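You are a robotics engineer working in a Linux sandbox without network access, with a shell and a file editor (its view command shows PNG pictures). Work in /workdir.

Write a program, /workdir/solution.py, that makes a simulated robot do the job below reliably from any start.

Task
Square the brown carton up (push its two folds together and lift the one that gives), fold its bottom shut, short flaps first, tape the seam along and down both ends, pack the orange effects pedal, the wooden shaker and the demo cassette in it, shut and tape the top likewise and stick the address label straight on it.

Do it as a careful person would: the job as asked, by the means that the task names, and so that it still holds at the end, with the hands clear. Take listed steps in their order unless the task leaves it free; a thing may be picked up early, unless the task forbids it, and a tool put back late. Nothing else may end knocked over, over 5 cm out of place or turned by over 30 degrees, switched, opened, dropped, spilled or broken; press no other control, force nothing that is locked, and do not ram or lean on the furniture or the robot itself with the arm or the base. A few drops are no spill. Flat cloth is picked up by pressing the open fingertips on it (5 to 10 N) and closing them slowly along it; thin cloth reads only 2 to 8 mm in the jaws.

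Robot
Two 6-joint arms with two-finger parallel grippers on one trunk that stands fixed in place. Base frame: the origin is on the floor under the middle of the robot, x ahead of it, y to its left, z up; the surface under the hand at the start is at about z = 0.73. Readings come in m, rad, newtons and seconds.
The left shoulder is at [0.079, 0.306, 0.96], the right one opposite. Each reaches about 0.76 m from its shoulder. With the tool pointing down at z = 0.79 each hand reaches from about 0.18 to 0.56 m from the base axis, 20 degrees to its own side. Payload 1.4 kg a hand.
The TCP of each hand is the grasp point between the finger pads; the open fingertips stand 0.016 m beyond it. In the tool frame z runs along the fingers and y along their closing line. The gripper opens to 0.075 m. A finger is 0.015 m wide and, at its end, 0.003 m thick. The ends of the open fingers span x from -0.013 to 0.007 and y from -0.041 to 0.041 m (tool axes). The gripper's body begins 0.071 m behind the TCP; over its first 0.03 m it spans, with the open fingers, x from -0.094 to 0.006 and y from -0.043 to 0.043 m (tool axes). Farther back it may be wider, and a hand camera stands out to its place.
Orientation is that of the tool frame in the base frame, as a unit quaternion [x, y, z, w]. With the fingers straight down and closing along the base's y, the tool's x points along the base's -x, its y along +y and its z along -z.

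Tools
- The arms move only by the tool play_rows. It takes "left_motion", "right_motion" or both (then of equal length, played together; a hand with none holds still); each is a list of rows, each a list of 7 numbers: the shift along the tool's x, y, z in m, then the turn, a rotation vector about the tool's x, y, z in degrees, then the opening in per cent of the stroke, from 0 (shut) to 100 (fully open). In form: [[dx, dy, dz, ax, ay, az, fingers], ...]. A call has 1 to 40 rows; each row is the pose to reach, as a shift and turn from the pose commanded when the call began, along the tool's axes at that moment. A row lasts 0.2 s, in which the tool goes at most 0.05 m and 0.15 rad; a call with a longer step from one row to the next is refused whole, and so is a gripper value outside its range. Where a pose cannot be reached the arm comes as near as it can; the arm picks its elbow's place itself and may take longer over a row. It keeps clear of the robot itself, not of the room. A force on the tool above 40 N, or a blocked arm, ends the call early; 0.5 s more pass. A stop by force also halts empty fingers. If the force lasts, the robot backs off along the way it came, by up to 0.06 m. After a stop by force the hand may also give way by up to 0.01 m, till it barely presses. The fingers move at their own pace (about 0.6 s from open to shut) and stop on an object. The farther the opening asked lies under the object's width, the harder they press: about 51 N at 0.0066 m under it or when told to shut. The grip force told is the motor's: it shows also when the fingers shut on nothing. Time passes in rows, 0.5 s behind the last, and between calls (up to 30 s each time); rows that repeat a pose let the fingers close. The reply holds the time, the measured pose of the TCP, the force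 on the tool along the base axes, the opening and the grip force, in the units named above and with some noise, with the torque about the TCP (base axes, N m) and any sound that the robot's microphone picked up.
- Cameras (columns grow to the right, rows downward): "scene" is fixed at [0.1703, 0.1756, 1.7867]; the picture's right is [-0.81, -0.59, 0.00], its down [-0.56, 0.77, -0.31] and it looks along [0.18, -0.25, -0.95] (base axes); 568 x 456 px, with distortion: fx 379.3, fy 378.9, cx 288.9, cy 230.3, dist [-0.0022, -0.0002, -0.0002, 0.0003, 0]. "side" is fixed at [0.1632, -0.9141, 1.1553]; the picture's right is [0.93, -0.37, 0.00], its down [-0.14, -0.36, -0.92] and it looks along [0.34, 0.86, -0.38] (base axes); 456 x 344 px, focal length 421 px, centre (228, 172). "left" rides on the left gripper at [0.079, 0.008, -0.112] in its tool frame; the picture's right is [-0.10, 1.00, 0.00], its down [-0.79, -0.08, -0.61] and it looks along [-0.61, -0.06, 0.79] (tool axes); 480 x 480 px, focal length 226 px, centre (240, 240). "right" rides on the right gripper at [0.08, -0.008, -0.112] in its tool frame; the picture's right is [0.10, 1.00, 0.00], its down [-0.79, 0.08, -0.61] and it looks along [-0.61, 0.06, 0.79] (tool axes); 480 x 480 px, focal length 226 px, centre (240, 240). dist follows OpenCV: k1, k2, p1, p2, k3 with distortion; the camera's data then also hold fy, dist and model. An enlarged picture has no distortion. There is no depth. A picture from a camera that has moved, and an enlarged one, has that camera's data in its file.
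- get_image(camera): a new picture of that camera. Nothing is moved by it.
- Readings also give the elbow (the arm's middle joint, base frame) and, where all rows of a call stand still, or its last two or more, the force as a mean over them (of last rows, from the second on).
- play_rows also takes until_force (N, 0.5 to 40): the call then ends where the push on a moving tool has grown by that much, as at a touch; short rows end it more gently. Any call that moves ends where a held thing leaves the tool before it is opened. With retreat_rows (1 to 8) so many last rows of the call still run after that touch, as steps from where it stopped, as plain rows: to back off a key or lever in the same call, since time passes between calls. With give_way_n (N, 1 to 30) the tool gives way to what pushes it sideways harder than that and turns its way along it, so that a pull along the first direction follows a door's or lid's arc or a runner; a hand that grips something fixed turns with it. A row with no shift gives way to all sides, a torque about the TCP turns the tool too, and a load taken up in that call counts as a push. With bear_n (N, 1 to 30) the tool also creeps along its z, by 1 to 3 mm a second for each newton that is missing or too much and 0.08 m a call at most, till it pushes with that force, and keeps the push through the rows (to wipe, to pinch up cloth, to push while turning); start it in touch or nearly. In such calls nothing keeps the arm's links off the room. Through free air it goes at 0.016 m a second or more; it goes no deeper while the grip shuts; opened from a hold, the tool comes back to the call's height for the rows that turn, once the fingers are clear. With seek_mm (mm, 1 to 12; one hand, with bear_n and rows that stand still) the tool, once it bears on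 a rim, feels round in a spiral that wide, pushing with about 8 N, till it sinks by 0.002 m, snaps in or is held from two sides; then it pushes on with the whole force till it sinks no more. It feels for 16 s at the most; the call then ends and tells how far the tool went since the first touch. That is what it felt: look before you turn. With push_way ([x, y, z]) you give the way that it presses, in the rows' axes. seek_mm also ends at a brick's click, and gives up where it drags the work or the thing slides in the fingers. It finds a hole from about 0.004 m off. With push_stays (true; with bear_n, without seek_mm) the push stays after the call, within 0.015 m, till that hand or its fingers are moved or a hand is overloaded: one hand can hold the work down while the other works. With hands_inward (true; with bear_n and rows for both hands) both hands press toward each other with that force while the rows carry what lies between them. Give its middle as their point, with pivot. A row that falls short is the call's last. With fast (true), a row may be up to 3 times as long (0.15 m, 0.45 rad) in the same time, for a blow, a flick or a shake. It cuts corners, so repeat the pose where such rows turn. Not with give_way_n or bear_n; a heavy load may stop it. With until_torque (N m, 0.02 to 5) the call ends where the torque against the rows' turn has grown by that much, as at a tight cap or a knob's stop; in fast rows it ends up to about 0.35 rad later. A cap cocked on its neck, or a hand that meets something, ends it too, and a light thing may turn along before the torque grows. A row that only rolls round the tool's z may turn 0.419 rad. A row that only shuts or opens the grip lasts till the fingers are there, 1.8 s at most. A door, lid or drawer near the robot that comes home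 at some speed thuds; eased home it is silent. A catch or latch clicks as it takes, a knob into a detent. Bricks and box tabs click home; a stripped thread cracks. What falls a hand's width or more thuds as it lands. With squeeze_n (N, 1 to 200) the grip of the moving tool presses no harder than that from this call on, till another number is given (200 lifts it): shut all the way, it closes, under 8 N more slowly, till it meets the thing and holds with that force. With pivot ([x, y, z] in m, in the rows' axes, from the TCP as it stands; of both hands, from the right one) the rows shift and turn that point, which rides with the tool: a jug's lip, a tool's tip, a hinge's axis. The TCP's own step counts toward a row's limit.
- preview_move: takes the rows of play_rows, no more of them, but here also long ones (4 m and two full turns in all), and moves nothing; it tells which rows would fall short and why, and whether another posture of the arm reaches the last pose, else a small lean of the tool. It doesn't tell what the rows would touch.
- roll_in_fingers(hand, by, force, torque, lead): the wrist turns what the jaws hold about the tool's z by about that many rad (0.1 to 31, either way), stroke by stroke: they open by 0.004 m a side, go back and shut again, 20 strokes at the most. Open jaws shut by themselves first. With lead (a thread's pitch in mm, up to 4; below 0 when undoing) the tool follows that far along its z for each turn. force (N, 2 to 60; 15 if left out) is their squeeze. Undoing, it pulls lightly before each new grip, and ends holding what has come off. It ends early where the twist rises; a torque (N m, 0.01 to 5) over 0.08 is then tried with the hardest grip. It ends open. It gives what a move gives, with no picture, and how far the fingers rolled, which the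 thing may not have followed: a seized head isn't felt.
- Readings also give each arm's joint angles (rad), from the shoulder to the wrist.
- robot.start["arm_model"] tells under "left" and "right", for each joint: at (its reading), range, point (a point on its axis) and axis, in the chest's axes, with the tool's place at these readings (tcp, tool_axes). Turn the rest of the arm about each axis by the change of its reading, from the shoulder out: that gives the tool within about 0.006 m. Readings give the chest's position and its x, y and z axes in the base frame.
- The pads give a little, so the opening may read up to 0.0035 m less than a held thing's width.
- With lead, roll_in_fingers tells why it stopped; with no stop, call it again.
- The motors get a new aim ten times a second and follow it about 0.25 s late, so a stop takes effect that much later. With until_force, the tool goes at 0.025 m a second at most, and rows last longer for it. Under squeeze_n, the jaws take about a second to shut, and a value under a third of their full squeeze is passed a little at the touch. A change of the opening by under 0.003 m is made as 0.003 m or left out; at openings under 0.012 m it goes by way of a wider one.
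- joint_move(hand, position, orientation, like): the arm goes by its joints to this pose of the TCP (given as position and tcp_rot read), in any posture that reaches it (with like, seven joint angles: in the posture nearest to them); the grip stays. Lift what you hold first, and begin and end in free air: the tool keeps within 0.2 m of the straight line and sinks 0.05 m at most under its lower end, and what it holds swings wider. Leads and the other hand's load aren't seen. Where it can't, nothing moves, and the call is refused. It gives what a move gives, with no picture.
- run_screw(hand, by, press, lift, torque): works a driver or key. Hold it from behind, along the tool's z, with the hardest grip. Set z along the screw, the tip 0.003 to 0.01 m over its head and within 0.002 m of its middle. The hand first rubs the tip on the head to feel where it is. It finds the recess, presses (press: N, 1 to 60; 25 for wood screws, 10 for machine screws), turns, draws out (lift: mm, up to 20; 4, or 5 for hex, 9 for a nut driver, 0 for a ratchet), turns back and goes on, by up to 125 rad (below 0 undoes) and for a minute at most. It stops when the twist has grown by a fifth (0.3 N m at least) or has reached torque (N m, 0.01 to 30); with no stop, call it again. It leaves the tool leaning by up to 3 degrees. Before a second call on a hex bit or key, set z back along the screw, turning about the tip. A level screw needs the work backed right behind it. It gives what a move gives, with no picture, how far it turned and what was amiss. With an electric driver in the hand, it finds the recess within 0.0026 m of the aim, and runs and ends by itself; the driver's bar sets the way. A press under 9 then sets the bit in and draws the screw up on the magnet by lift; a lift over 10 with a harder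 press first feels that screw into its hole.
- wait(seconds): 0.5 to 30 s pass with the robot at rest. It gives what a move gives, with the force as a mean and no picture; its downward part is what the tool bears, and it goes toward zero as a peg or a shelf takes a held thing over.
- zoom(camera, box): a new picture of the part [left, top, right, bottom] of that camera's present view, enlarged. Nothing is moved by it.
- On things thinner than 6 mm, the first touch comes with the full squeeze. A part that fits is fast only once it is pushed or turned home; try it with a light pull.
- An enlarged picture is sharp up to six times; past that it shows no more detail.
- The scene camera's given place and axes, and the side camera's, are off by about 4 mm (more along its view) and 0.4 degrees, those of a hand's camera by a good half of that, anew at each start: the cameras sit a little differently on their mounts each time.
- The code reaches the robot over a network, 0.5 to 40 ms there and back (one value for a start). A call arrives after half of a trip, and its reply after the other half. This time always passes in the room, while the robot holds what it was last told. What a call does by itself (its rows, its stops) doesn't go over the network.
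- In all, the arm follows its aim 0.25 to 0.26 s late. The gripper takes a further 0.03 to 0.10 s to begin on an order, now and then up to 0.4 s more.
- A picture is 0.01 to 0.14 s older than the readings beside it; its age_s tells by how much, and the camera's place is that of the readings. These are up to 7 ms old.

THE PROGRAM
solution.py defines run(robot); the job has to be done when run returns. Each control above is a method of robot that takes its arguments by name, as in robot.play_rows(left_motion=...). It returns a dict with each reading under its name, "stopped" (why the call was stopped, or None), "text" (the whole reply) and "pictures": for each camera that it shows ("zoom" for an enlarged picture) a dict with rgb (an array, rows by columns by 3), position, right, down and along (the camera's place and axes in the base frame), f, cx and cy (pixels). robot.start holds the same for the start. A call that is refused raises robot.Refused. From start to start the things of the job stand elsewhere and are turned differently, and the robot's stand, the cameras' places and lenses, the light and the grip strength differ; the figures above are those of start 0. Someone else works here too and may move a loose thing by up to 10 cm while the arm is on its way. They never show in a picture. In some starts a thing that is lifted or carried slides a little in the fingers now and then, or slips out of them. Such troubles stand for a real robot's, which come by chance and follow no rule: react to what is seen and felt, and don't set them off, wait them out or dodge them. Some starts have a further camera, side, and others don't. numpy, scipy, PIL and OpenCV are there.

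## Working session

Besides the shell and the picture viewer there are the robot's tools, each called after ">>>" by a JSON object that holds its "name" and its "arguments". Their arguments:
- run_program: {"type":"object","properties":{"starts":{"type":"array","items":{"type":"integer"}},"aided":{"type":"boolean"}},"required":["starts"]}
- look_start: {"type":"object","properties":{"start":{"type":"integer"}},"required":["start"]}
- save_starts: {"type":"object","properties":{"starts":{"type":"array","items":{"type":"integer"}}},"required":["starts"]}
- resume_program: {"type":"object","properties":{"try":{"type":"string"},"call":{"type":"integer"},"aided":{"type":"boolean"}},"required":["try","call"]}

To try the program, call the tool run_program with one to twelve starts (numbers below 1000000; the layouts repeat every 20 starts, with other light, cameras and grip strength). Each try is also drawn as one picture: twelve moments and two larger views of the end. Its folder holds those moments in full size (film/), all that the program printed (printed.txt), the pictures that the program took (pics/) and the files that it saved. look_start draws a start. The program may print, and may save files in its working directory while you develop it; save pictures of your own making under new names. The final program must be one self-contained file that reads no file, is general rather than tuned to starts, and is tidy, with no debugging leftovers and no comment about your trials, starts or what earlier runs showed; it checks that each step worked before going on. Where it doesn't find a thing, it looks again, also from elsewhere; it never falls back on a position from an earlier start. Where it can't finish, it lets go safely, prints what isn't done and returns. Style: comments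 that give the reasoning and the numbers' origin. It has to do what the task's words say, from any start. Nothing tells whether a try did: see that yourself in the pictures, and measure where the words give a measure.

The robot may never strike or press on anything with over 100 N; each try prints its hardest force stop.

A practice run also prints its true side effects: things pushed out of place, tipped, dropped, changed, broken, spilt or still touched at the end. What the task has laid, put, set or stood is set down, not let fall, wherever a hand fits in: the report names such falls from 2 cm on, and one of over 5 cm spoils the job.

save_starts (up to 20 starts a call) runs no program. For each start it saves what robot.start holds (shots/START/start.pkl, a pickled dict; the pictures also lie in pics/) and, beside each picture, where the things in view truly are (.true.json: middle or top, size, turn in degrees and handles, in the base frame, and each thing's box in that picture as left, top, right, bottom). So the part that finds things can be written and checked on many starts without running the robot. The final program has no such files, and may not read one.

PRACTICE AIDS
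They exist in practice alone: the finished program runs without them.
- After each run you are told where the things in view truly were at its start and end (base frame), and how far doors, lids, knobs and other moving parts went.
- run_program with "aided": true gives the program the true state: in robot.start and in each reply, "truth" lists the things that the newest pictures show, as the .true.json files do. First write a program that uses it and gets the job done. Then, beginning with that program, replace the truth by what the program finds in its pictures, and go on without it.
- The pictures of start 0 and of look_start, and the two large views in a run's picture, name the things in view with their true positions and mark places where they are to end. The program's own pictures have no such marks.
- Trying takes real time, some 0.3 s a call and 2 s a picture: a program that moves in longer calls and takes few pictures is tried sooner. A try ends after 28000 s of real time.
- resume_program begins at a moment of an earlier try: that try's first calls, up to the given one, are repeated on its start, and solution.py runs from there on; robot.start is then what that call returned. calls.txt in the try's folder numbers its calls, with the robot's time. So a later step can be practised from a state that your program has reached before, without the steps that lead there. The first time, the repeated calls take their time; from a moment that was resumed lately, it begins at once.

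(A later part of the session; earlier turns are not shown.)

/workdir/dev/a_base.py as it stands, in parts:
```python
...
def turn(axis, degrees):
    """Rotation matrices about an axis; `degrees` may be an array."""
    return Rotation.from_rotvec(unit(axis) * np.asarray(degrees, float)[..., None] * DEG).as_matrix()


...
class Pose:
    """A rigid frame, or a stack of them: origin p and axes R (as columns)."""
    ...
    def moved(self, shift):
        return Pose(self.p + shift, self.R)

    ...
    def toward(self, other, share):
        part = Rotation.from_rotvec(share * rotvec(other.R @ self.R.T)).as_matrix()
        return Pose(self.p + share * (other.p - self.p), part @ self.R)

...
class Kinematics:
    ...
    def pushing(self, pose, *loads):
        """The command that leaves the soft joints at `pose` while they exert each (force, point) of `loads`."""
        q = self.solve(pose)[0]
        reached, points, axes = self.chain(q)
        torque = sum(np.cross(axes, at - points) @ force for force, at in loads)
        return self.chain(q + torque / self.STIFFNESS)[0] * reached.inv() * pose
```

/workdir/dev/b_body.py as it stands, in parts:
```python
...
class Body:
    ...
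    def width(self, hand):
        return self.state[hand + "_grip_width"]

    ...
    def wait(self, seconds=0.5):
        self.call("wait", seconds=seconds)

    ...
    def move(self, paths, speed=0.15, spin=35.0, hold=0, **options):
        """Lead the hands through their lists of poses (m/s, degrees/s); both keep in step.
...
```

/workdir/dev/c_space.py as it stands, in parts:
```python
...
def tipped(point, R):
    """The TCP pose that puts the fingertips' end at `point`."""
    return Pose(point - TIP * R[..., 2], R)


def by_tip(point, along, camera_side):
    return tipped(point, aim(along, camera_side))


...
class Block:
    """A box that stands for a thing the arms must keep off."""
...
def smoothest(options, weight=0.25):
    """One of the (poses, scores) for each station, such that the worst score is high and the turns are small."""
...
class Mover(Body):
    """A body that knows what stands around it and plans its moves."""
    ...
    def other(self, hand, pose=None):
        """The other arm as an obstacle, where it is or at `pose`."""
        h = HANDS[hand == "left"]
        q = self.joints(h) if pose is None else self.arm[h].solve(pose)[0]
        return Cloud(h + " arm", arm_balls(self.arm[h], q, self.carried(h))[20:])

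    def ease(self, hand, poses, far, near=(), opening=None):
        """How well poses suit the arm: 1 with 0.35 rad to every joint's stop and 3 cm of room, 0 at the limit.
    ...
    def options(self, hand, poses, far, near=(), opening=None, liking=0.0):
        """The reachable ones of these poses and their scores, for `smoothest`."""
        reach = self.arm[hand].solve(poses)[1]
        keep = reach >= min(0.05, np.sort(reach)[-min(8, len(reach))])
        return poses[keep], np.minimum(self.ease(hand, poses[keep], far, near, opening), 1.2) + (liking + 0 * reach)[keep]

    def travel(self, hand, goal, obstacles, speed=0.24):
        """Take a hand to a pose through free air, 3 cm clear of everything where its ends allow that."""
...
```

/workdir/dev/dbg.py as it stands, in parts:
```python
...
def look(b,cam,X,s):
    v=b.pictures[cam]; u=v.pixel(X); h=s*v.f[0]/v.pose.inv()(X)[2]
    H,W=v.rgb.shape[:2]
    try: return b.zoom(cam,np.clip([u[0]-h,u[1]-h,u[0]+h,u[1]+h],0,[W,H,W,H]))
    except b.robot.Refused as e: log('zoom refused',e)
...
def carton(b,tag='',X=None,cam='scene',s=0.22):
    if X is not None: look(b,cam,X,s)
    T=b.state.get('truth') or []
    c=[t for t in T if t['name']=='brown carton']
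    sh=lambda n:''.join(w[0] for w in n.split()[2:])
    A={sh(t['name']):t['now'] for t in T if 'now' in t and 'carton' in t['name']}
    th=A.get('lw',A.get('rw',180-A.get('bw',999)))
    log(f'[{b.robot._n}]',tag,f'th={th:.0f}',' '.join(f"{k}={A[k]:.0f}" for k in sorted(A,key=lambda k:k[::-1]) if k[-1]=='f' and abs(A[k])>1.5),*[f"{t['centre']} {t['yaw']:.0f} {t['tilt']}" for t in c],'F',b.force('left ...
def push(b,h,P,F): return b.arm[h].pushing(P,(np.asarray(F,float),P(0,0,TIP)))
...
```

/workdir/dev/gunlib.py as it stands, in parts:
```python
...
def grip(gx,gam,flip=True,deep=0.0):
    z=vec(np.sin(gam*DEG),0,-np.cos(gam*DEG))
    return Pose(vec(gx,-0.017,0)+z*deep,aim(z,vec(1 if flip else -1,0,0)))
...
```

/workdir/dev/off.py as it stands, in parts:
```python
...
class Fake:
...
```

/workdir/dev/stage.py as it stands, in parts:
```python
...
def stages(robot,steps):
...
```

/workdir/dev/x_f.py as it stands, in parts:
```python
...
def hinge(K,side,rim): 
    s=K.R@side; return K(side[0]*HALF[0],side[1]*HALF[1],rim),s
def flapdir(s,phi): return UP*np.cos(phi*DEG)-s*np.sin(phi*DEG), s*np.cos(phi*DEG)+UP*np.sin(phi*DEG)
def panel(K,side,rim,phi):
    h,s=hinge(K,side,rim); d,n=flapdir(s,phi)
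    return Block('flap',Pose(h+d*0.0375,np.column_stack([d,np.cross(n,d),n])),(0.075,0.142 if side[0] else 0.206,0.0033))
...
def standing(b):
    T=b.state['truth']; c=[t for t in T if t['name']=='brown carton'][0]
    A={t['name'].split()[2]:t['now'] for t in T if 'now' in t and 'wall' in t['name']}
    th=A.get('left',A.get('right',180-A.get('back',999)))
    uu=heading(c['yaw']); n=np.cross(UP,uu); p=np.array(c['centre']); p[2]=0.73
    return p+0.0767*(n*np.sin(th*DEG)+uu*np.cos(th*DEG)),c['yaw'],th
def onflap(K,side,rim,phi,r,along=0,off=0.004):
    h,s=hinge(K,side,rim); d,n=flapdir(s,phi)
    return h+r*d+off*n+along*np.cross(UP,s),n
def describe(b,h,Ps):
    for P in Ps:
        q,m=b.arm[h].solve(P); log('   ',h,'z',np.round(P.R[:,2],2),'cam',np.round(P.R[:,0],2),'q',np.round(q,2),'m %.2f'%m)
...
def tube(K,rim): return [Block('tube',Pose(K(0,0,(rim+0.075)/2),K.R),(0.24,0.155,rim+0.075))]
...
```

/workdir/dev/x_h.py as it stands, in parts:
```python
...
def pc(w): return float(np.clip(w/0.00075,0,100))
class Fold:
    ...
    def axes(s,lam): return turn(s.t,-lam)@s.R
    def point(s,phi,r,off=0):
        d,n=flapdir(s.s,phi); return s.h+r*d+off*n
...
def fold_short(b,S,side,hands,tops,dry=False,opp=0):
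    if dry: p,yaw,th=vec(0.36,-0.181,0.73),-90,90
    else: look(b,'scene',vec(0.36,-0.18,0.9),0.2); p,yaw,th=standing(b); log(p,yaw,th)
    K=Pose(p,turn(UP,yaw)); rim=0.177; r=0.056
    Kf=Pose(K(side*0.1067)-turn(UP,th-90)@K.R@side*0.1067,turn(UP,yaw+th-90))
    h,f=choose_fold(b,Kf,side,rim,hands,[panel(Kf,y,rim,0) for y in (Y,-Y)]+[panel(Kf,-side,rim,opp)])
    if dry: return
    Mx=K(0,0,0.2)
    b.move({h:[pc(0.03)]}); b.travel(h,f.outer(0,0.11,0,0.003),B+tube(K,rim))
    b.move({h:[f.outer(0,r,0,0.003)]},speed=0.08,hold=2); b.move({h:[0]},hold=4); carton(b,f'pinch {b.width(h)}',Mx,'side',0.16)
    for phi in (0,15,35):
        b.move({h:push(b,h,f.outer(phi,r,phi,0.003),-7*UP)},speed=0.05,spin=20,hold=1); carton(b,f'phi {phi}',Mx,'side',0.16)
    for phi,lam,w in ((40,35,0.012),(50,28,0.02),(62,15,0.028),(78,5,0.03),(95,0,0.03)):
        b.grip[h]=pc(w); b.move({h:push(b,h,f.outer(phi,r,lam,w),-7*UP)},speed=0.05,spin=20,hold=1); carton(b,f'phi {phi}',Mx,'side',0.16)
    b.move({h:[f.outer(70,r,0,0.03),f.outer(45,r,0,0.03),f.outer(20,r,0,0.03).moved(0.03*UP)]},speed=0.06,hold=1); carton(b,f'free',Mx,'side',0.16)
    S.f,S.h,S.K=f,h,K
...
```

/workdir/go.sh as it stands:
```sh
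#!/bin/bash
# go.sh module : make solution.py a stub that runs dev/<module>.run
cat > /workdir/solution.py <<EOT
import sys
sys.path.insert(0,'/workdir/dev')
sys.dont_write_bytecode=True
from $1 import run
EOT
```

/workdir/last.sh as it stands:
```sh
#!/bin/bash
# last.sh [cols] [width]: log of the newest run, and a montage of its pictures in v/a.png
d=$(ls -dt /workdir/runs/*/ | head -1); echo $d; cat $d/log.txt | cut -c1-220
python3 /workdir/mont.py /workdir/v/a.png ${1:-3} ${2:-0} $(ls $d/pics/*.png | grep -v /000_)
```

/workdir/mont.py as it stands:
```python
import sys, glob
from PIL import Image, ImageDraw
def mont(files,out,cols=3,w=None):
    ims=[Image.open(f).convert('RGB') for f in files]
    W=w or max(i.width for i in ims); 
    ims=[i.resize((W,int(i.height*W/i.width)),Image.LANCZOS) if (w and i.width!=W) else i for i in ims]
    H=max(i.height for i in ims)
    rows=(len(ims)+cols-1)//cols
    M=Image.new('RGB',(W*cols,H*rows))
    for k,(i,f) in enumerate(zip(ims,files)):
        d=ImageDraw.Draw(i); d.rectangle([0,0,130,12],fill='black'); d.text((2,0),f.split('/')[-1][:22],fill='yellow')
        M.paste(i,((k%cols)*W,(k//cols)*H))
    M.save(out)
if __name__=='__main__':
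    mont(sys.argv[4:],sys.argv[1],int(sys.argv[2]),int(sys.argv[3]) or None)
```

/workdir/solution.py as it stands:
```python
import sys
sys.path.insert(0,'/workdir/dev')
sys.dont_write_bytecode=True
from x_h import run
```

>>> {"name": "resume_program", "arguments": {"try": "037_start9", "call": 73, "aided": true}}

```text
start 9: the program ran to its end; ended at 139 s after 57 calls; force stops 0; side effects: none; picture: runs/040_start9/film.png
truly, at the start (base frame, m): brown carton middle [0.375, -0.185, 0.732], turned -90.0 degrees; orange effects pedal middle [0.564, -0.095, 0.749], turned -102.0 degrees; brown carton inside top [0.33, -0.185, 0.808], turned -90.0 degrees; wooden shaker middle [0.364, 0.108, 0.748], turned -13.0 degrees; demo cassette middle [0.565, -0.26, 0.765], turned -88.0 degrees; address label middle [0.5, 0.055, 0.805], turned -90.0 degrees; woofer middle [0.315, 0.365, 0.759], turned -90.0 degrees; brass thumb nut middle [0.295, 0.463, 0.737], turned -90.0 degrees; brass thumb nut middle [0.35, 0.463, 0.737], turned -90.0 degrees; woofer ring middle [0.315, 0.245, 0.735], turned -90.0 degrees; plywood frame middle [0.49, 0.385, 0.742], turned 0.0 degrees; brown carton left bottom flap middle [0.29, -0.155, 0.738], turned to 0.0 degrees (shut 90.0, open 0.0); brown carton front bottom flap middle [0.286, -0.185, 0.732], turned to 0.0 degrees (shut 90.0, open 0.0); brown carton left wall middle [0.375, -0.155, 0.738], turned to 2.0 degrees (shut 90.0, open 0.0); brown carton back bottom flap middle [0.286, -0.335, 0.741], turned to 0.0 degrees (shut 90.0, open 0.0); brown carton back wall middle [0.375, -0.335, 0.741], turned to 178.0 degrees (shut 90.0, open 0.0)
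truly, at the end (base frame, m): brown carton middle [0.326, -0.091, 0.856], turned -100.0 degrees; orange effects pedal middle [0.565, -0.095, 0.749], turned -102.0 degrees; brown carton inside top [0.401, -0.105, 0.901], turned -100.0 degrees; wooden shaker middle [0.364, 0.108, 0.748], turned -13.0 degrees; demo cassette middle [0.565, -0.26, 0.765], turned -88.0 degrees; address label middle [0.5, 0.055, 0.805], turned -90.0 degrees; brown carton right bottom flap middle [0.389, -0.18, 0.918], turned to 67.2 degrees (shut 90.0, open 0.0); brown carton right wall middle [0.381, -0.214, 0.856], turned to 86.7 degrees (shut 90.0, open 0.0); brown carton left bottom flap middle [0.42, -0.004, 0.941], turned to -0.0 degrees (shut 90.0, open 0.0); brown carton front bottom flap middle [0.326, -0.092, 0.945], turned to 0.4 degrees (shut 90.0, open 0.0); brown carton back bottom flap middle [0.476, -0.127, 0.945], turned to -1.4 degrees (shut 90.0, open 0.0); brown carton left wall middle [0.42, -0.004, 0.856], turned to 86.7 degrees (shut 90.0, open 0.0); brown carton right top flap middle [0.381, -0.214, 0.772], turned to 0.7 degrees (shut 90.0, open 0.0); brown carton back wall middle [0.475, -0.127, 0.856], turned to 93.3 degrees (shut 90.0, open 0.0); brown carton left top flap middle [0.42, -0.004, 0.772], turned to 0.4 degrees (shut 90.0, open 0.0); brown carton front top flap middle [0.326, -0.091, 0.768], turned to 0.2 degrees (shut 90.0, open 0.0)
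truly, parts that move: brown carton left bottom flap turns from 90 (shut) to 0 (open) degrees: 0 at the start, 0 to 0 on the way, -0 at the end; brown carton front bottom flap turns from 90 (shut) to 0 (open) degrees: 0 at the start, 0 to 0.4 on the way, 0.4 at the end; brown carton left wall turns from 90 (shut) to 0 (open) degrees: 2 at the start, 2 to 87.4 on the way, 86.7 at the end; brown carton back bottom flap turns from 90 (shut) to 0 (open) degrees: 0 at the start, -5.6 to 0.8 on the way, -1.4 at the end; brown carton back wall turns from 90 (shut) to 0 (open) degrees: 178 at the start, 92.6 to 178 on the way, 93.3 at the end; brown carton right bottom flap turns from 90 (shut) to 0 (open) degrees: 1.4 at the start, -1.4 to 123.7 on the way, 67.2 at the end; brown carton right wall turns from 90 (shut) to 0 (open) degrees: 76.5 at the start, 76.5 to 87.4 on the way, 86.7 at the end; brown carton back top flap turns from 90 (shut) to 0 (open) degrees: 0 at the start, 0 to 4.5 on the way, 1.5 at the end
```

```bash
cd /workdir; ./last.sh 5 330
```

```text
/workdir/runs/040_start9/
resume /workdir/ck/79.60_1.4479_1.2395.pkl 79.60_1.4479_1.2393
[ 0.3606 -0.1819  0.73  ] -90.0 76.5
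(np.float64(0.28146828215903147), 'right', -1, 20, -0.01, array([1.07, 1.58, 0.63, 1.35, 1.13, 1.52, 1.19, 0.3 ]))
[7] pinch 0.0025 th=77  [0.285, -0.162, 0.856] -90 90 F [-0.4 -0.2 -0.4] [0.1 0.4 0.3]
[9] phi 0 th=77 ftf=2 [0.285, -0.162, 0.856] -90 90 F [ 1.  -0.1  0.1] [ 2.1 -0.7  6.7]
[11] phi 15 th=77 rbf=12 ftf=2 [0.284, -0.162, 0.856] -90 90 F [-0.4  0.3  0. ] [ 0.1 -1.3  7.9]
[13] phi 35 th=77 bbf=-6 rbf=32 [0.285, -0.162, 0.856] -90 90 F [0.2 0.5 0.3] [-1.4  1.5  9.8]
[15] phi 40 th=78 rbf=19 [0.292, -0.127, 0.856] -90 90 F [-0.2  0.  -0.4] [-1.1 -1.   0.8]
[17] phi 50 th=78 rbf=16 [0.294, -0.115, 0.856] -90 90 F [ 0.3 -0.3  0.1] [-0.3  0.2  0.6]
[19] phi 62 th=78 rbf=13 [0.294, -0.115, 0.856] -90 90 F [ 0.1  0.1 -0.2] [-0.2  0.3 -0.8]
[21] phi 78 th=78 rbf=13 [0.294, -0.115, 0.856] -90 90 F [0.  0.3 0. ] [-0.4  1.1  0.2]
[23] phi 95 th=78 rbf=11 [0.294, -0.115, 0.856] -90 90 F [ 0.   0.4 -0.4] [ 0.  1. 11.]
[25] free th=78 rbf=8 [0.293, -0.123, 0.856] -91 90 F [-0.1 -0.4  0.6] [-0.6 -0.1 -0.2]
MARK short1 call 98 t=104
[31] astride th=87 rbf=112 ftf=2 [0.297, -0.184, 0.886] -100 89 F [ 0.1  0.3 -0.4] [ 0.9 -1.1  5. ]
[33] top 130 w=0.0439 th=87 rbf=124 [0.298, -0.189, 0.891] -99 88 F [ 0.   0.3 -0.3] [-0.4 -1.6  5.7]
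[37] free th=87 rbf=67 [0.326, -0.091, 0.856] -100 90 F [ 0.7 -1.  -0.3] [-0.7  0.6 -0.6]
[41] astride th=87 rbf=67 [0.326, -0.091, 0.856] -100 90 F [ 0.   0.5 -0.3] [ 0.1 -0.8  0. ]
[43] top 145 w=0.026 th=87 rbf=67 [0.326, -0.091, 0.856] -100 90 F [-0.4 -0.2 -0.2] [0.2 0.1 0.6]
[47] free th=87 rbf=67 [0.326, -0.091, 0.856] -100 90 F [-0.4  0.1 -1.3] [ 0.4 -0.2  0.4]
[51] astride th=87 rbf=67 [0.326, -0.091, 0.856] -100 90 F [ 0.8  0.  -0.1] [ 0.8  0.3 -0.1]
[53] top 160 w=0.015 th=87 rbf=67 [0.326, -0.091, 0.856] -100 90 F [-0.3 -0.4 -0.2] [-0.3 -0.4  0.1]
[57] free th=87 rbf=67 [0.326, -0.091, 0.856] -100 90 F [0.3 0.  0.5] [0.  0.9 1. ]
MARK squash1 call 130 t=139
```

View /workdir/v/a.png

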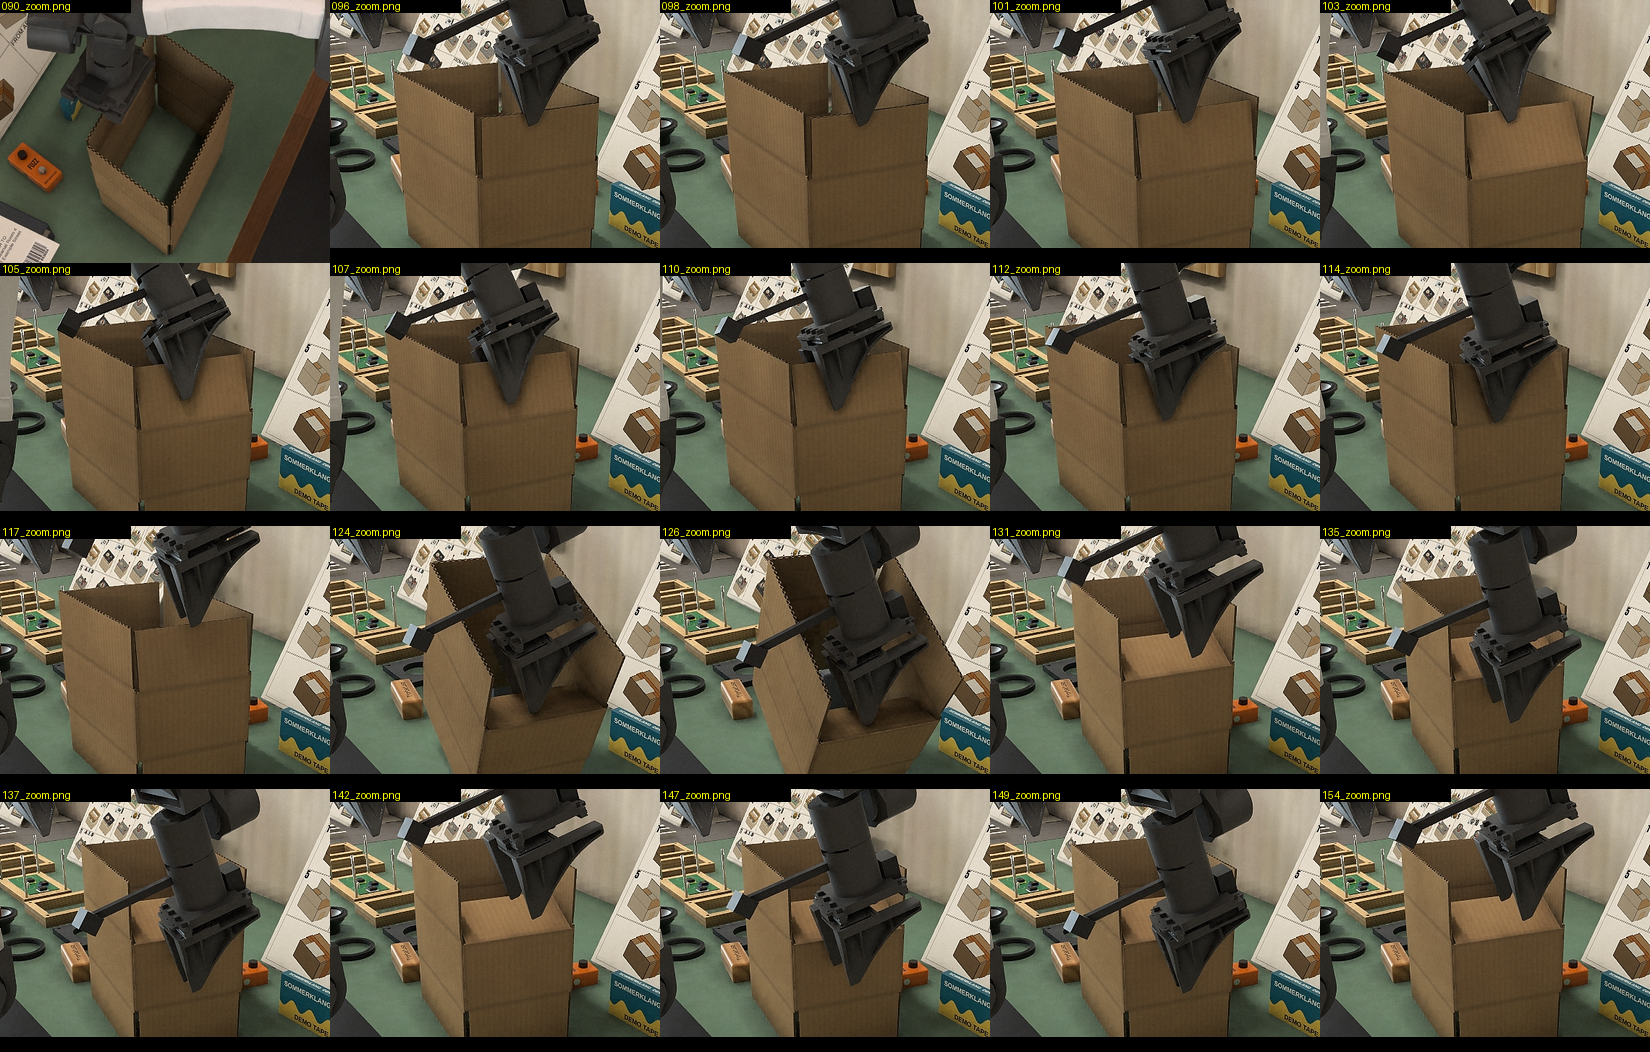

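```bash
cd /workdir
cat > dev/x_i.py <<'EOF'
from x_h import *
def inner(f,tip,lam,w):
    """tip: where the inner finger's pad-side tip goes"""
    return tipped(tip+flapdir(f.s,lam)[1]*w/2,f.axes(lam))
def stroke(f,top,M=0.27,lam0=42):
    """(phi,pose,opening,force,at)"""
    out=[]; d,n=flapdir(f.s,lam0)
    for phi in (0,12,25,40,55):
        e=f.point(phi,0.075,0.0017); F=M*min(phi/12,1)/(0.075*sin(phi+22))+(1 if phi==0 else 0)
        out.append((phi,inner(f,e-0.028*d+0.008*n,lam0,0.062),0.062,-F*(UP*cos(22)+f.s*sin(22)),e))
    for phi,r,lam,g in ((70,0.048,30,14),(85,0.048,15,4),(100,0.048,3,-3)):
        e=f.point(phi,r,0.003); out.append((phi,inner(f,e,lam,0.062),0.062,-M/r*(UP*cos(g)+f.s*sin(g)),e))
    for phi in np.linspace(118,top,4):
        e=f.point(phi,np.interp(phi,[100,165],[0.048,0.038]),0.0017); w=(f.h-e)@f.s+0.002+np.interp(phi,[100,135],[0.012,0])
        out.append((phi,inner(f,e,0,w),w,-(M/0.043*sin(phi)+1)*UP,e))
    return out
def choose2(b,K,side,rim,hands,others,top):
    c=[]
    for h in hands:
        for flip in (1,-1):
            for fwd in range(-30,31,10):
                for along in (-0.04,-0.025,-0.01,0.01,0.025,0.04):
                    f=Fold(K,side,rim,flip,fwd,along); k=stroke(f,top)
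                    e=[b.ease(h,k[i][1],B,others,k[i][2]) for i in (0,4,7,11)]
                    c.append((min(e)-abs(along)*2,h,flip,fwd,along,np.round(e,2)))
    c.sort(key=lambda x:-x[0]); log(c[0]); return c[0][1],Fold(K,side,rim,*c[0][2:5])
def plough(b,S,side,hands,top,dry=False,opp=0):
    if dry: p,yaw,th=vec(0.36,-0.181,0.73),-90,90
    else: look(b,'scene',vec(0.36,-0.18,0.9),0.2); p,yaw,th=standing(b); log(p,yaw,th)
    K=Pose(p,turn(UP,yaw)); rim=0.177
    Kf=Pose(K(side*0.1067)-turn(UP,th-90)@K.R@side*0.1067,turn(UP,yaw+th-90))
    h,f=choose2(b,Kf,side,rim,hands,[panel(K,y,rim,0) for y in (Y,-Y)]+[panel(K,-side,rim,opp)],top)
    if dry: return
    Mx=K(0,0,0.2); k=stroke(f,top)
    b.move({h:[pc(0.062)]}); b.travel(h,k[0][1].moved(0.04*UP+0.01*f.s),B+tube(K,rim))
    for i,(phi,P,w,F,at) in enumerate(k):
        b.grip[h]=pc(w); b.move({h:b.arm[h].pushing(P,(F,at))},speed=0.06,spin=25,hold=1+2*(i==11))
        if i in (0,1,2,4,6,8,9,11): carton(b,f'phi {phi:.0f} w={b.width(h)}',Mx,'side',0.16)
    for phi,P,w,F,at in k[10:6:-1]:
        b.grip[h]=pc(w); b.move({h:P},speed=0.06)
    b.move({h:b.cmd[h].moved(0.1*UP)},speed=0.1); carton(b,'free',Mx,'side',0.16)
def short1(b,S): plough(b,S,X,['right'],160)
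def short2(b,S): plough(b,S,-X,['right'],170,opp=90)
def run(robot): stages(robot,[square,over,stand3,short1,short2])
if __name__=='__main__':
    from off import Fake
    b=Mover(Fake(9)); log=print
    for sd in (X,-X): plough(b,None,sd,['right'],165,True)
EOF
cd dev; time python3 x_i.py; cd ..; ./go.sh x_i
```

```text
(np.float64(0.4765789281304517), 'right', -1, 10, -0.025, array([0.73, 0.53, 0.92, 0.6 ]))
(np.float64(0.6801326497805463), 'right', 1, 0, 0.04, array([1.39, 0.81, 0.8 , 0.76]))
real	0m1.188s
user	0m1.198s
sys	0m0.080s
```

>>> {"name": "resume_program", "arguments": {"try": "037_start9", "call": 73, "aided": true}}

```text
start 9: the program ran to its end; ended at 133 s after 60 calls; force stops 0; side effects: none; picture: runs/041_start9/film.png
truly, at the start (base frame, m): brown carton middle [0.375, -0.185, 0.732], turned -90.0 degrees; orange effects pedal middle [0.564, -0.095, 0.749], turned -102.0 degrees; brown carton inside top [0.33, -0.185, 0.808], turned -90.0 degrees; wooden shaker middle [0.364, 0.108, 0.748], turned -13.0 degrees; demo cassette middle [0.565, -0.26, 0.765], turned -88.0 degrees; address label middle [0.5, 0.055, 0.805], turned -90.0 degrees; woofer middle [0.315, 0.365, 0.759], turned -90.0 degrees; brass thumb nut middle [0.295, 0.463, 0.737], turned -90.0 degrees; brass thumb nut middle [0.35, 0.463, 0.737], turned -90.0 degrees; woofer ring middle [0.315, 0.245, 0.735], turned -90.0 degrees; plywood frame middle [0.49, 0.385, 0.742], turned 0.0 degrees; brown carton left bottom flap middle [0.29, -0.155, 0.738], turned to 0.0 degrees (shut 90.0, open 0.0); brown carton front bottom flap middle [0.286, -0.185, 0.732], turned to 0.0 degrees (shut 90.0, open 0.0); brown carton left wall middle [0.375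, -0.155, 0.738], turned to 2.0 degrees (shut 90.0, open 0.0); brown carton back bottom flap middle [0.286, -0.335, 0.741], turned to 0.0 degrees (shut 90.0, open 0.0); brown carton back wall middle [0.375, -0.335, 0.741], turned to 178.0 degrees (shut 90.0, open 0.0)
truly, at the end (base frame, m): brown carton middle [0.3, -0.167, 0.856], turned -96.0 degrees; orange effects pedal middle [0.565, -0.095, 0.749], turned -102.0 degrees; brown carton inside top [0.376, -0.175, 0.901], turned -96.0 degrees; wooden shaker middle [0.364, 0.108, 0.748], turned -13.0 degrees; demo cassette middle [0.565, -0.26, 0.765], turned -88.0 degrees; address label middle [0.5, 0.055, 0.805], turned -90.0 degrees; brown carton front bottom flap middle [0.3, -0.167, 0.945], turned to 0.2 degrees (shut 90.0, open 0.0); brown carton left bottom flap middle [0.382, -0.109, 0.895], turned to 102.2 degrees (shut 90.0, open 0.0); brown carton left wall middle [0.388, -0.072, 0.856], turned to 87.4 degrees (shut 90.0, open 0.0); brown carton back bottom flap middle [0.453, -0.189, 0.945], turned to -1.3 degrees (shut 90.0, open 0.0); brown carton right bottom flap middle [0.37, -0.247, 0.908], turned to 83.4 degrees (shut 90.0, open 0.0); brown carton back wall middle [0.452, -0.189, 0.856], turned to 92.6 degrees (shut 90.0, open 0.0); brown carton left top flap middle [0.387, -0.072, 0.772], turned to 0.4 degrees (shut 90.0, open 0.0); brown carton right wall middle [0.365, -0.284, 0.856], turned to 87.4 degrees (shut 90.0, open 0.0); brown carton front top flap middle [0.3, -0.167, 0.768], turned to 0.3 degrees (shut 90.0, open 0.0); woofer ring middle [0.315, 0.245, 0.735], turned -90.0 degrees
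truly, parts that move: brown carton left bottom flap turns from 90 (shut) to 0 (open) degrees: 0 at the start, 0 to 166.1 on the way, 102.2 at the end; brown carton front bottom flap turns from 90 (shut) to 0 (open) degrees: 0 at the start, 0 to 0.3 on the way, 0.2 at the end; brown carton left wall turns from 90 (shut) to 0 (open) degrees: 2 at the start, 2 to 87.8 on the way, 87.4 at the end; brown carton back bottom flap turns from 90 (shut) to 0 (open) degrees: 0 at the start, -8.8 to 0.8 on the way, -1.3 at the end; brown carton back wall turns from 90 (shut) to 0 (open) degrees: 178 at the start, 92.2 to 178 on the way, 92.6 at the end; brown carton right bottom flap turns from 90 (shut) to 0 (open) degrees: 1.4 at the start, 1.4 to 155.3 on the way, 83.4 at the end; brown carton right wall turns from 90 (shut) to 0 (open) degrees: 76.5 at the start, 76.5 to 87.8 on the way, 87.4 at the end; brown carton back top flap turns from 90 (shut) to 0 (open) degrees: 0 at the start, 0 to 9 on the way, 1.2 at the end
```

```bash
cd /workdir; ./last.sh 5 330
```

```text
/workdir/runs/041_start9/
resume /workdir/ck/79.60_1.4479_1.2395.pkl 79.60_1.4479_1.2393
[ 0.3606 -0.1819  0.73  ] -90.0 76.5
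(np.float64(0.27462278883717534), 'right', -1, 20, -0.025, array([0.64, 0.44, 0.62, 0.32]))
[6] phi 0 w=0.0619 th=76  [0.286, -0.164, 0.856] -90 90 F [-0.2 -0.3 -0.7] [ 0.2 -1.1  2.4]
[8] phi 12 w=0.0616 th=76 rbf=13 [0.286, -0.164, 0.856] -90 90 F [ 0.5 -0.1  0.9] [-0.7 -3.   6.4]
[10] phi 25 w=0.0615 th=77 rbf=16 [0.287, -0.16, 0.856] -90 90 F [1.  0.1 0.1] [-0.3 -2.4  6.7]
[13] phi 55 w=0.0615 th=77 bbf=-9 rbf=41 [0.287, -0.16, 0.856] -90 90 F [ 0.7 -0.7 -1.2] [-0.8 -0.2  9.8]
[16] phi 85 w=0.0615 th=82 bbf=-5 rbf=49 btf=2 [0.291, -0.16, 0.856] -91 90 F [-0.8 -0.7  0. ] [-0.5 -2.6 13.6]
[19] phi 118 w=0.0485 th=88 rbf=117 [0.31, -0.155, 0.856] -97 90 F [ 0.  -0.3 -0.6] [ 0.4 -0.7  6.7]
[21] phi 132 w=0.0367 th=88 rbf=131 [0.308, -0.157, 0.858] -97 90 F [-0.7 -0.4 -0.7] [-0.1  0.5  4.7]
[24] phi 160 w=0.0173 th=86 rbf=155 [0.305, -0.161, 0.859] -95 90 F [-0.3 -0.1  0.2] [0.6 1.2 3.6]
[30] free th=87 rbf=96 [0.3, -0.171, 0.856] -94 90 F [-0.2  1.  -0.4] [-1.1  0.2 -0.6]
MARK short1 call 103 t=106
[ 0.3762 -0.1798  0.73  ] -94.0 87.4
(np.float64(0.6875934435613477), 'right', 1, 0, 0.04, array([1.42, 0.95, 0.92, 0.77]))
[36] phi 0 w=0.0617 th=87 rbf=96 [0.3, -0.172, 0.856] -94 90 F [ 1.1 -0.5  0. ] [0.2 0.2 0.8]
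[38] phi 12 w=0.0614 th=87 lbf=11 rbf=85 [0.3, -0.174, 0.856] -94 90 F [-0.8 -0.3  0. ] [0.4 2.6 4.2]
[40] phi 25 w=0.0614 th=88 lbf=12 rbf=84 [0.3, -0.183, 0.856] -94 90 F [0.5 0.1 1.1] [-0.1  2.3  4.2]
[43] phi 55 w=0.0614 th=87 lbf=32 rbf=84 btf=2 [0.3, -0.187, 0.856] -94 90 F [ 0.1  0.4 -0.5] [-0.6 -1.3  9.8]
[46] phi 85 w=0.0617 th=87 lbf=76 rbf=84 btf=2 [0.299, -0.186, 0.856] -94 90 F [-1.1 -0.2  0.1] [ 0.3 -0.1  5.5]
[49] phi 118 w=0.0489 th=87 lbf=120 rbf=84 btf=2 [0.3, -0.18, 0.856] -94 90 F [-0.1  1.  -0.3] [-0.7  0.3  3.6]
[51] phi 135 w=0.0329 th=87 lbf=131 rbf=84 btf=2 [0.3, -0.174, 0.856] -95 90 F [ 0.7  0.  -0.2] [-0.8 -1.   3.6]
  !! call 53: stopped in row 4 (right hand): the held thing left the tool; the commanded pose is now the measured one
[54] phi 170 w=0.0111 th=87 lbf=166 rbf=83 [0.3, -0.177, 0.857] -94 90 F [ 0.6 -0.4  0.1] [-0.1  0.7  0.1]
[60] free th=87 lbf=102 rbf=83 [0.3, -0.167, 0.856] -96 90 F [-0.6  0.   0. ] [-1.1 -1.1 -1.1]
MARK short2 call 133 t=133
```

View /workdir/v/a.png

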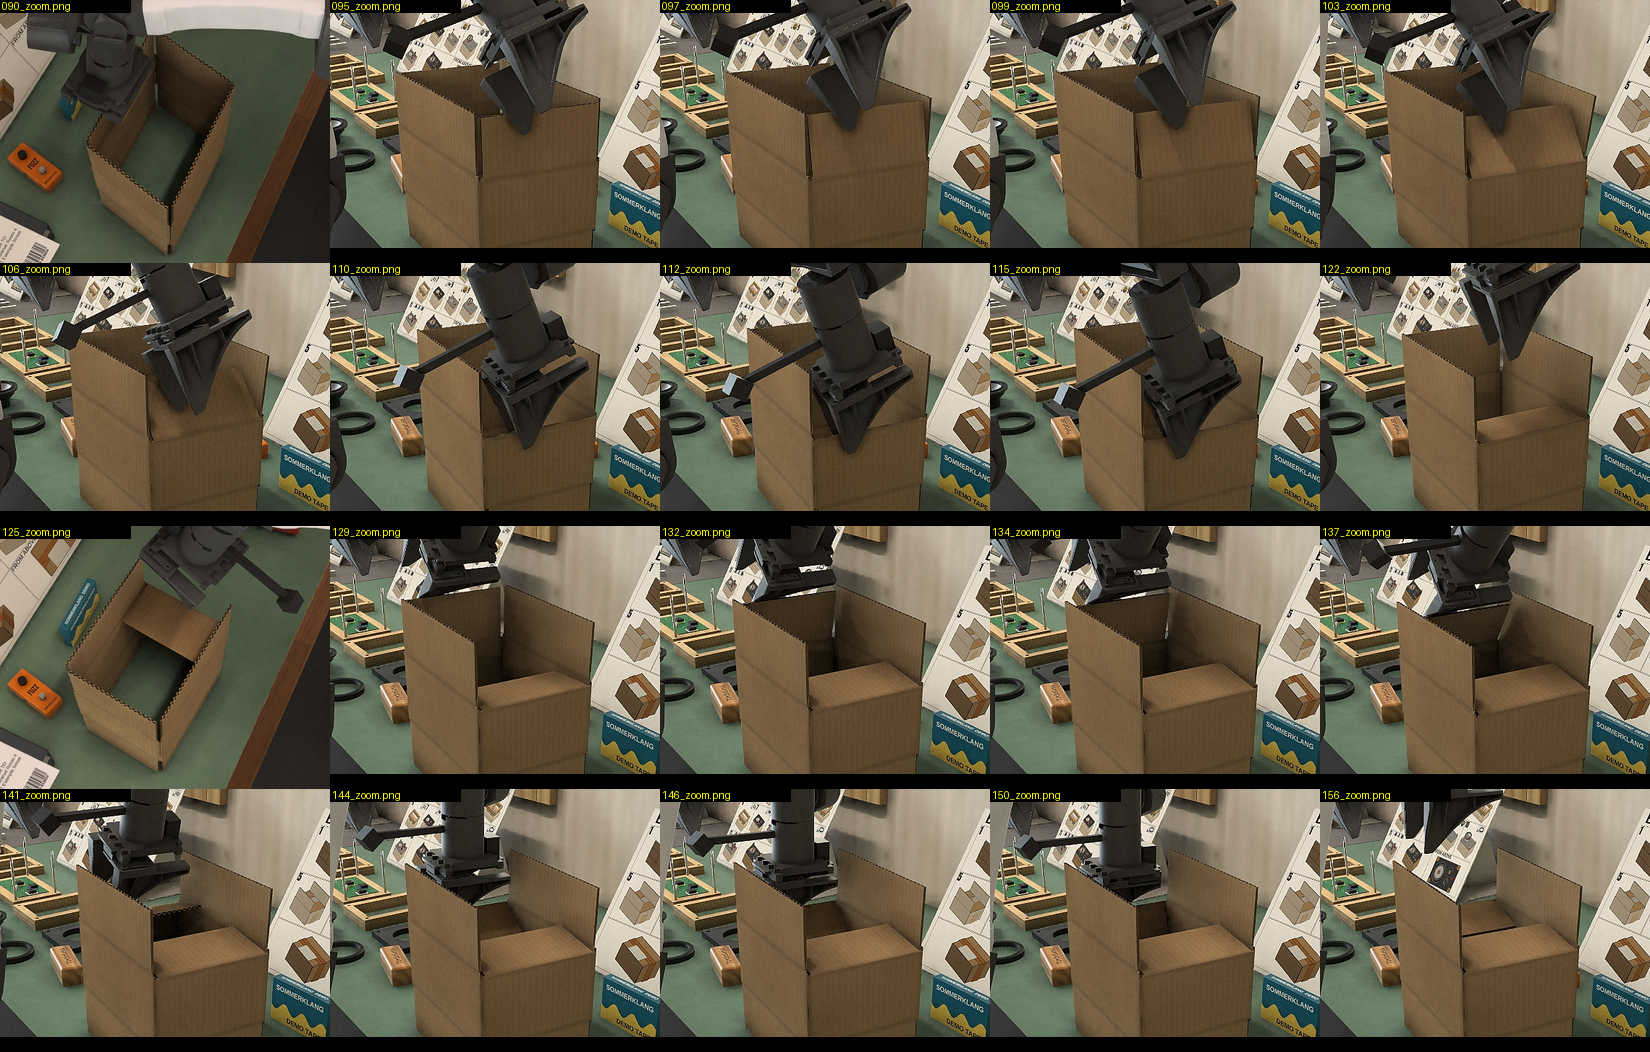

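```bash
cd /workdir; cat > dev/x_j.py <<'EOF'
from x_i import *
import x_i
EDGES=np.array([(x,y,-0.06) for x in (0.007,-0.055) for y in (-0.018,0.018)])
def plough_options(b,h,K,side,rim,phi,along,near):
    hh,s=hinge(K,side,rim); t=np.cross(UP,s)
    E=EDGES@GRID.swapaxes(1,2); sl=np.degrees(np.arctan2(-E@s,E@UP)); i=sl.argmax(1); k=np.arange(len(GRID))
    e=E[k,i]; sl=sl[k,i]; L=np.hypot(e@s,e@UP); ok=(np.abs(sl-62)<6)&(L>0.045)
    edge=onflap(K,side,rim,phi,0.075,along,0.0017)[0]
    P=tipped(edge-e[ok]/L[ok,None]*0.03,GRID[ok])
    return b.options(h,P,B+[b.other(h)],near,0)
def plan_long(b,K,side,rim,opp,hands=HANDS):
    near=[panel(K,-side,rim,opp),Block('box',Pose(K(0,0,rim/2),K.R),(0.216,0.156,rim))]; c=[]
    for h in hands:
        for along in (-0.05,0,0.05):
            o=[plough_options(b,h,K,side,rim,phi,along,near) for phi in (0,28,55)]
            o+=[b.options(h,tipped(onflap(K,side,rim,phi,0.05,along)[0],GRID),B+[b.other(h)],near+[panel(K,side,rim,phi)],0) for phi in (75,95)]
            Ps,sc=smoothest(o); c.append((sc-abs(along),h,along,Ps))
    c.sort(key=lambda x:-x[0]); log([(round(x[0],2),x[1],x[2]) for x in c]); describe(b,c[0][1],c[0][3]); return c[0][1:]
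def frame(b):
    look(b,'scene',vec(0.37,-0.18,0.9),0.2); p,yaw,th=standing(b); log(p,yaw,th); return Pose(p,turn(UP,yaw+(th-90)/2))
def long(b,S,side,opp):
    K=frame(b); rim=0.178; h,along,Ps=plan_long(b,K,side,rim,opp); s=K.R@side; M=0.39
    b.move({h:[0]}); b.travel(h,Ps[0].moved(0.025*UP+0.02*s),B+tube(K,rim)); Mx=K(0,0,0.2)
    for phi,P,g,r in ((0,Ps[0],22,0.075),(14,Ps[0].toward(Ps[1],0.5),22,0.075),(28,Ps[1],22,0.075),(55,Ps[2],20,0.06),(75,Ps[3],10,0.05),(95,Ps[4],0,0.05)):
        F=M*min(phi/14,1)/(r*sin(phi+g))+(phi==0)
        b.move({h:push(b,h,P,-F*(UP*cos(g)+s*sin(g)))},speed=0.06,spin=25,hold=1); carton(b,f'phi {phi}',Mx,'side',0.16)
    b.move({h:push(b,h,P,-15*UP)},speed=0.06,spin=25,hold=2); carton(b,f'hard',Mx,'side',0.16)
    b.wait(15); carton(b,f'held',Mx,'side',0.16)
    b.move({h:[P,P.moved(0.07*UP+0.02*s)]},speed=0.06); carton(b,'free',Mx,'side',0.16)
    b.travel(h,HOME[h],B+tube(K,rim))
HOME={'left':by_tip(vec(0.33,0.25,0.97),vec(0.4,0,-1),vec(-1,0,0)),'right':by_tip(vec(0.3,-0.45,0.97),vec(0.4,-0.2,-1),vec(-1,0.5,0))}
def long1(b,S): long(b,S,Y,0)
def long2(b,S): long(b,S,-Y,45)
STEPS=[square,over,stand3,short1,short2,long1,long2]
def run(robot): stages(robot,STEPS)
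if __name__=='__main__':
    from off import Fake
    b=Mover(Fake(9)); import x_f; log=x_f.log=print
    K=Pose((0.376,-0.175,0.73),turn(UP,-96)); b.other=lambda h: B[0]
    plan_long(b,K,Y,0.178,0); plan_long(b,K,-Y,0.178,45)
EOF
cd dev; time python3 x_j.py; cd ..; ./go.sh x_j
```

```text
[(np.float64(1.2), 'right', 0), (np.float64(1.15), 'right', 0.05), (np.float64(1.13), 'left', 0.05), (np.float64(1.12), 'right', -0.05), (np.float64(1.1), 'left', 0), (np.float64(0.51), 'left', -0.05)]
    right z [ 0.6   0.48 -0.64] cam [-0.03 -0.79 -0.62] q [ 0.28  0.1   1.95  0.26  1.27 -0.9 ] m 1.11
    right z [ 0.6   0.48 -0.64] cam [-0.03 -0.79 -0.62] q [ 0.32 -0.01  2.1   0.21  1.3  -0.87] m 0.95
    right z [ 0.6   0.48 -0.64] cam [-0.03 -0.79 -0.62] q [ 0.36 -0.08  2.26  0.11  1.33 -0.84] m 0.79
    right z [ 0.47  0.44 -0.77] cam [-0.11 -0.83 -0.55] q [ 0.31 -0.04  2.16  0.37  1.29 -0.9 ] m 0.90
    right z [ 0.47  0.44 -0.77] cam [-0.11 -0.83 -0.55] q [ 0.32 -0.02  2.22  0.3   1.3  -0.9 ] m 0.84
[(np.float64(0.53), 'right', 0), (np.float64(0.5), 'left', -0.05), (np.float64(0.48), 'right', 0.05), (np.float64(0.48), 'right', -0.05), (np.float64(0.33), 'left', 0), (np.float64(0.26), 'left', 0.05)]
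    right z [ 0.    0.77 -0.64] cam [-0.97 -0.17 -0.2 ] q [ 0.08 -0.05  2.08  1.01  0.7  -0.14] m 0.53
    right z [ 0.    0.77 -0.64] cam [-0.97 -0.17 -0.2 ] q [ 0.06  0.1   1.97  1.01  0.7  -0.17] m 0.53
    right z [-0.17  0.62 -0.77] cam [-0.88 -0.44 -0.16] q [ 0.12  0.35  1.67  1.25  0.88 -0.45] m 0.29
    right z [ 0.17  0.47 -0.87] cam [-0.67 -0.59 -0.45] q [ 0.24  0.05  1.96  0.82  1.14 -0.48] m 0.72
    right z [ 0.47  0.44 -0.77] cam [-0.54 -0.55 -0.64] q [ 0.31 -0.17  2.33  0.33  1.29 -0.38] m 0.73
real	0m3.438s
user	0m4.612s
sys	0m0.220s
```

>>> {"name": "resume_program", "arguments": {"try": "041_start9", "call": 133, "aided": true}}

```text
start 9: the program ran to its end; ended at 218 s after 46 calls; force stops 0; side effects: none; picture: runs/042_start9/film.png
truly, at the start (base frame, m): brown carton middle [0.375, -0.185, 0.732], turned -90.0 degrees; orange effects pedal middle [0.564, -0.095, 0.749], turned -102.0 degrees; brown carton inside top [0.33, -0.185, 0.808], turned -90.0 degrees; wooden shaker middle [0.364, 0.108, 0.748], turned -13.0 degrees; demo cassette middle [0.565, -0.26, 0.765], turned -88.0 degrees; address label middle [0.5, 0.055, 0.805], turned -90.0 degrees; woofer middle [0.315, 0.365, 0.759], turned -90.0 degrees; brass thumb nut middle [0.295, 0.463, 0.737], turned -90.0 degrees; brass thumb nut middle [0.35, 0.463, 0.737], turned -90.0 degrees; woofer ring middle [0.315, 0.245, 0.735], turned -90.0 degrees; plywood frame middle [0.49, 0.385, 0.742], turned 0.0 degrees; brown carton left bottom flap middle [0.29, -0.155, 0.738], turned to 0.0 degrees (shut 90.0, open 0.0); brown carton front bottom flap middle [0.286, -0.185, 0.732], turned to 0.0 degrees (shut 90.0, open 0.0); brown carton left wall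 middle [0.375, -0.155, 0.738], turned to 2.0 degrees (shut 90.0, open 0.0); brown carton back bottom flap middle [0.286, -0.335, 0.741], turned to 0.0 degrees (shut 90.0, open 0.0); brown carton back wall middle [0.375, -0.335, 0.741], turned to 178.0 degrees (shut 90.0, open 0.0)
truly, at the end (base frame, m): brown carton middle [0.311, -0.165, 0.856], turned -109.0 degrees; orange effects pedal middle [0.565, -0.095, 0.749], turned -102.0 degrees; brown carton inside top [0.384, -0.19, 0.901], turned -109.0 degrees; wooden shaker middle [0.364, 0.108, 0.748], turned -13.0 degrees; demo cassette middle [0.565, -0.26, 0.765], turned -88.0 degrees; address label middle [0.5, 0.055, 0.805], turned -90.0 degrees; brown carton right wall middle [0.348, -0.292, 0.856], turned to 89.2 degrees (shut 90.0, open 0.0); brown carton right bottom flap middle [0.361, -0.256, 0.907], turned to 85.0 degrees (shut 90.0, open 0.0); woofer ring middle [0.315, 0.245, 0.735], turned -90.0 degrees; woofer middle [0.315, 0.365, 0.759], turned -90.0 degrees; brown carton right top flap middle [0.348, -0.292, 0.772], turned to 0.1 degrees (shut 90.0, open 0.0); brown carton back bottom flap middle [0.44, -0.212, 0.942], turned to 25.3 degrees (shut 90.0, open 0.0); brown carton front bottom flap middle [0.323, -0.169, 0.943], turned to 19.7 degrees (shut 90.0, open 0.0); red tape gun middle [0.424, -0.571, 0.759], turned 10.0 degrees; grey baffle middle [0.49, 0.238, 0.741], turned 0.0 degrees; brown carton back wall middle [0.456, -0.218, 0.856], turned to 90.8 degrees (shut 90.0, open 0.0)
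truly, parts that move: brown carton left bottom flap turns from 90 (shut) to 0 (open) degrees: 0 at the start, 0 to 166.1 on the way, 90.1 at the end; brown carton front bottom flap turns from 90 (shut) to 0 (open) degrees: 0 at the start, 0 to 37.3 on the way, 19.7 at the end; brown carton left wall turns from 90 (shut) to 0 (open) degrees: 2 at the start, 2 to 89.6 on the way, 89.2 at the end; brown carton back bottom flap turns from 90 (shut) to 0 (open) degrees: 0 at the start, -8.8 to 49.5 on the way, 25.3 at the end; brown carton back wall turns from 90 (shut) to 0 (open) degrees: 178 at the start, 90.4 to 178 on the way, 90.8 at the end; brown carton right bottom flap turns from 90 (shut) to 0 (open) degrees: 1.4 at the start, 1.4 to 155.3 on the way, 85 at the end; brown carton right wall turns from 90 (shut) to 0 (open) degrees: 76.5 at the start, 76.5 to 89.6 on the way, 89.2 at the end; brown carton back top flap turns from 90 (shut) to 0 (open) degrees: 0 at the start, -3 to 9 on the way, 1.1 at the end
```

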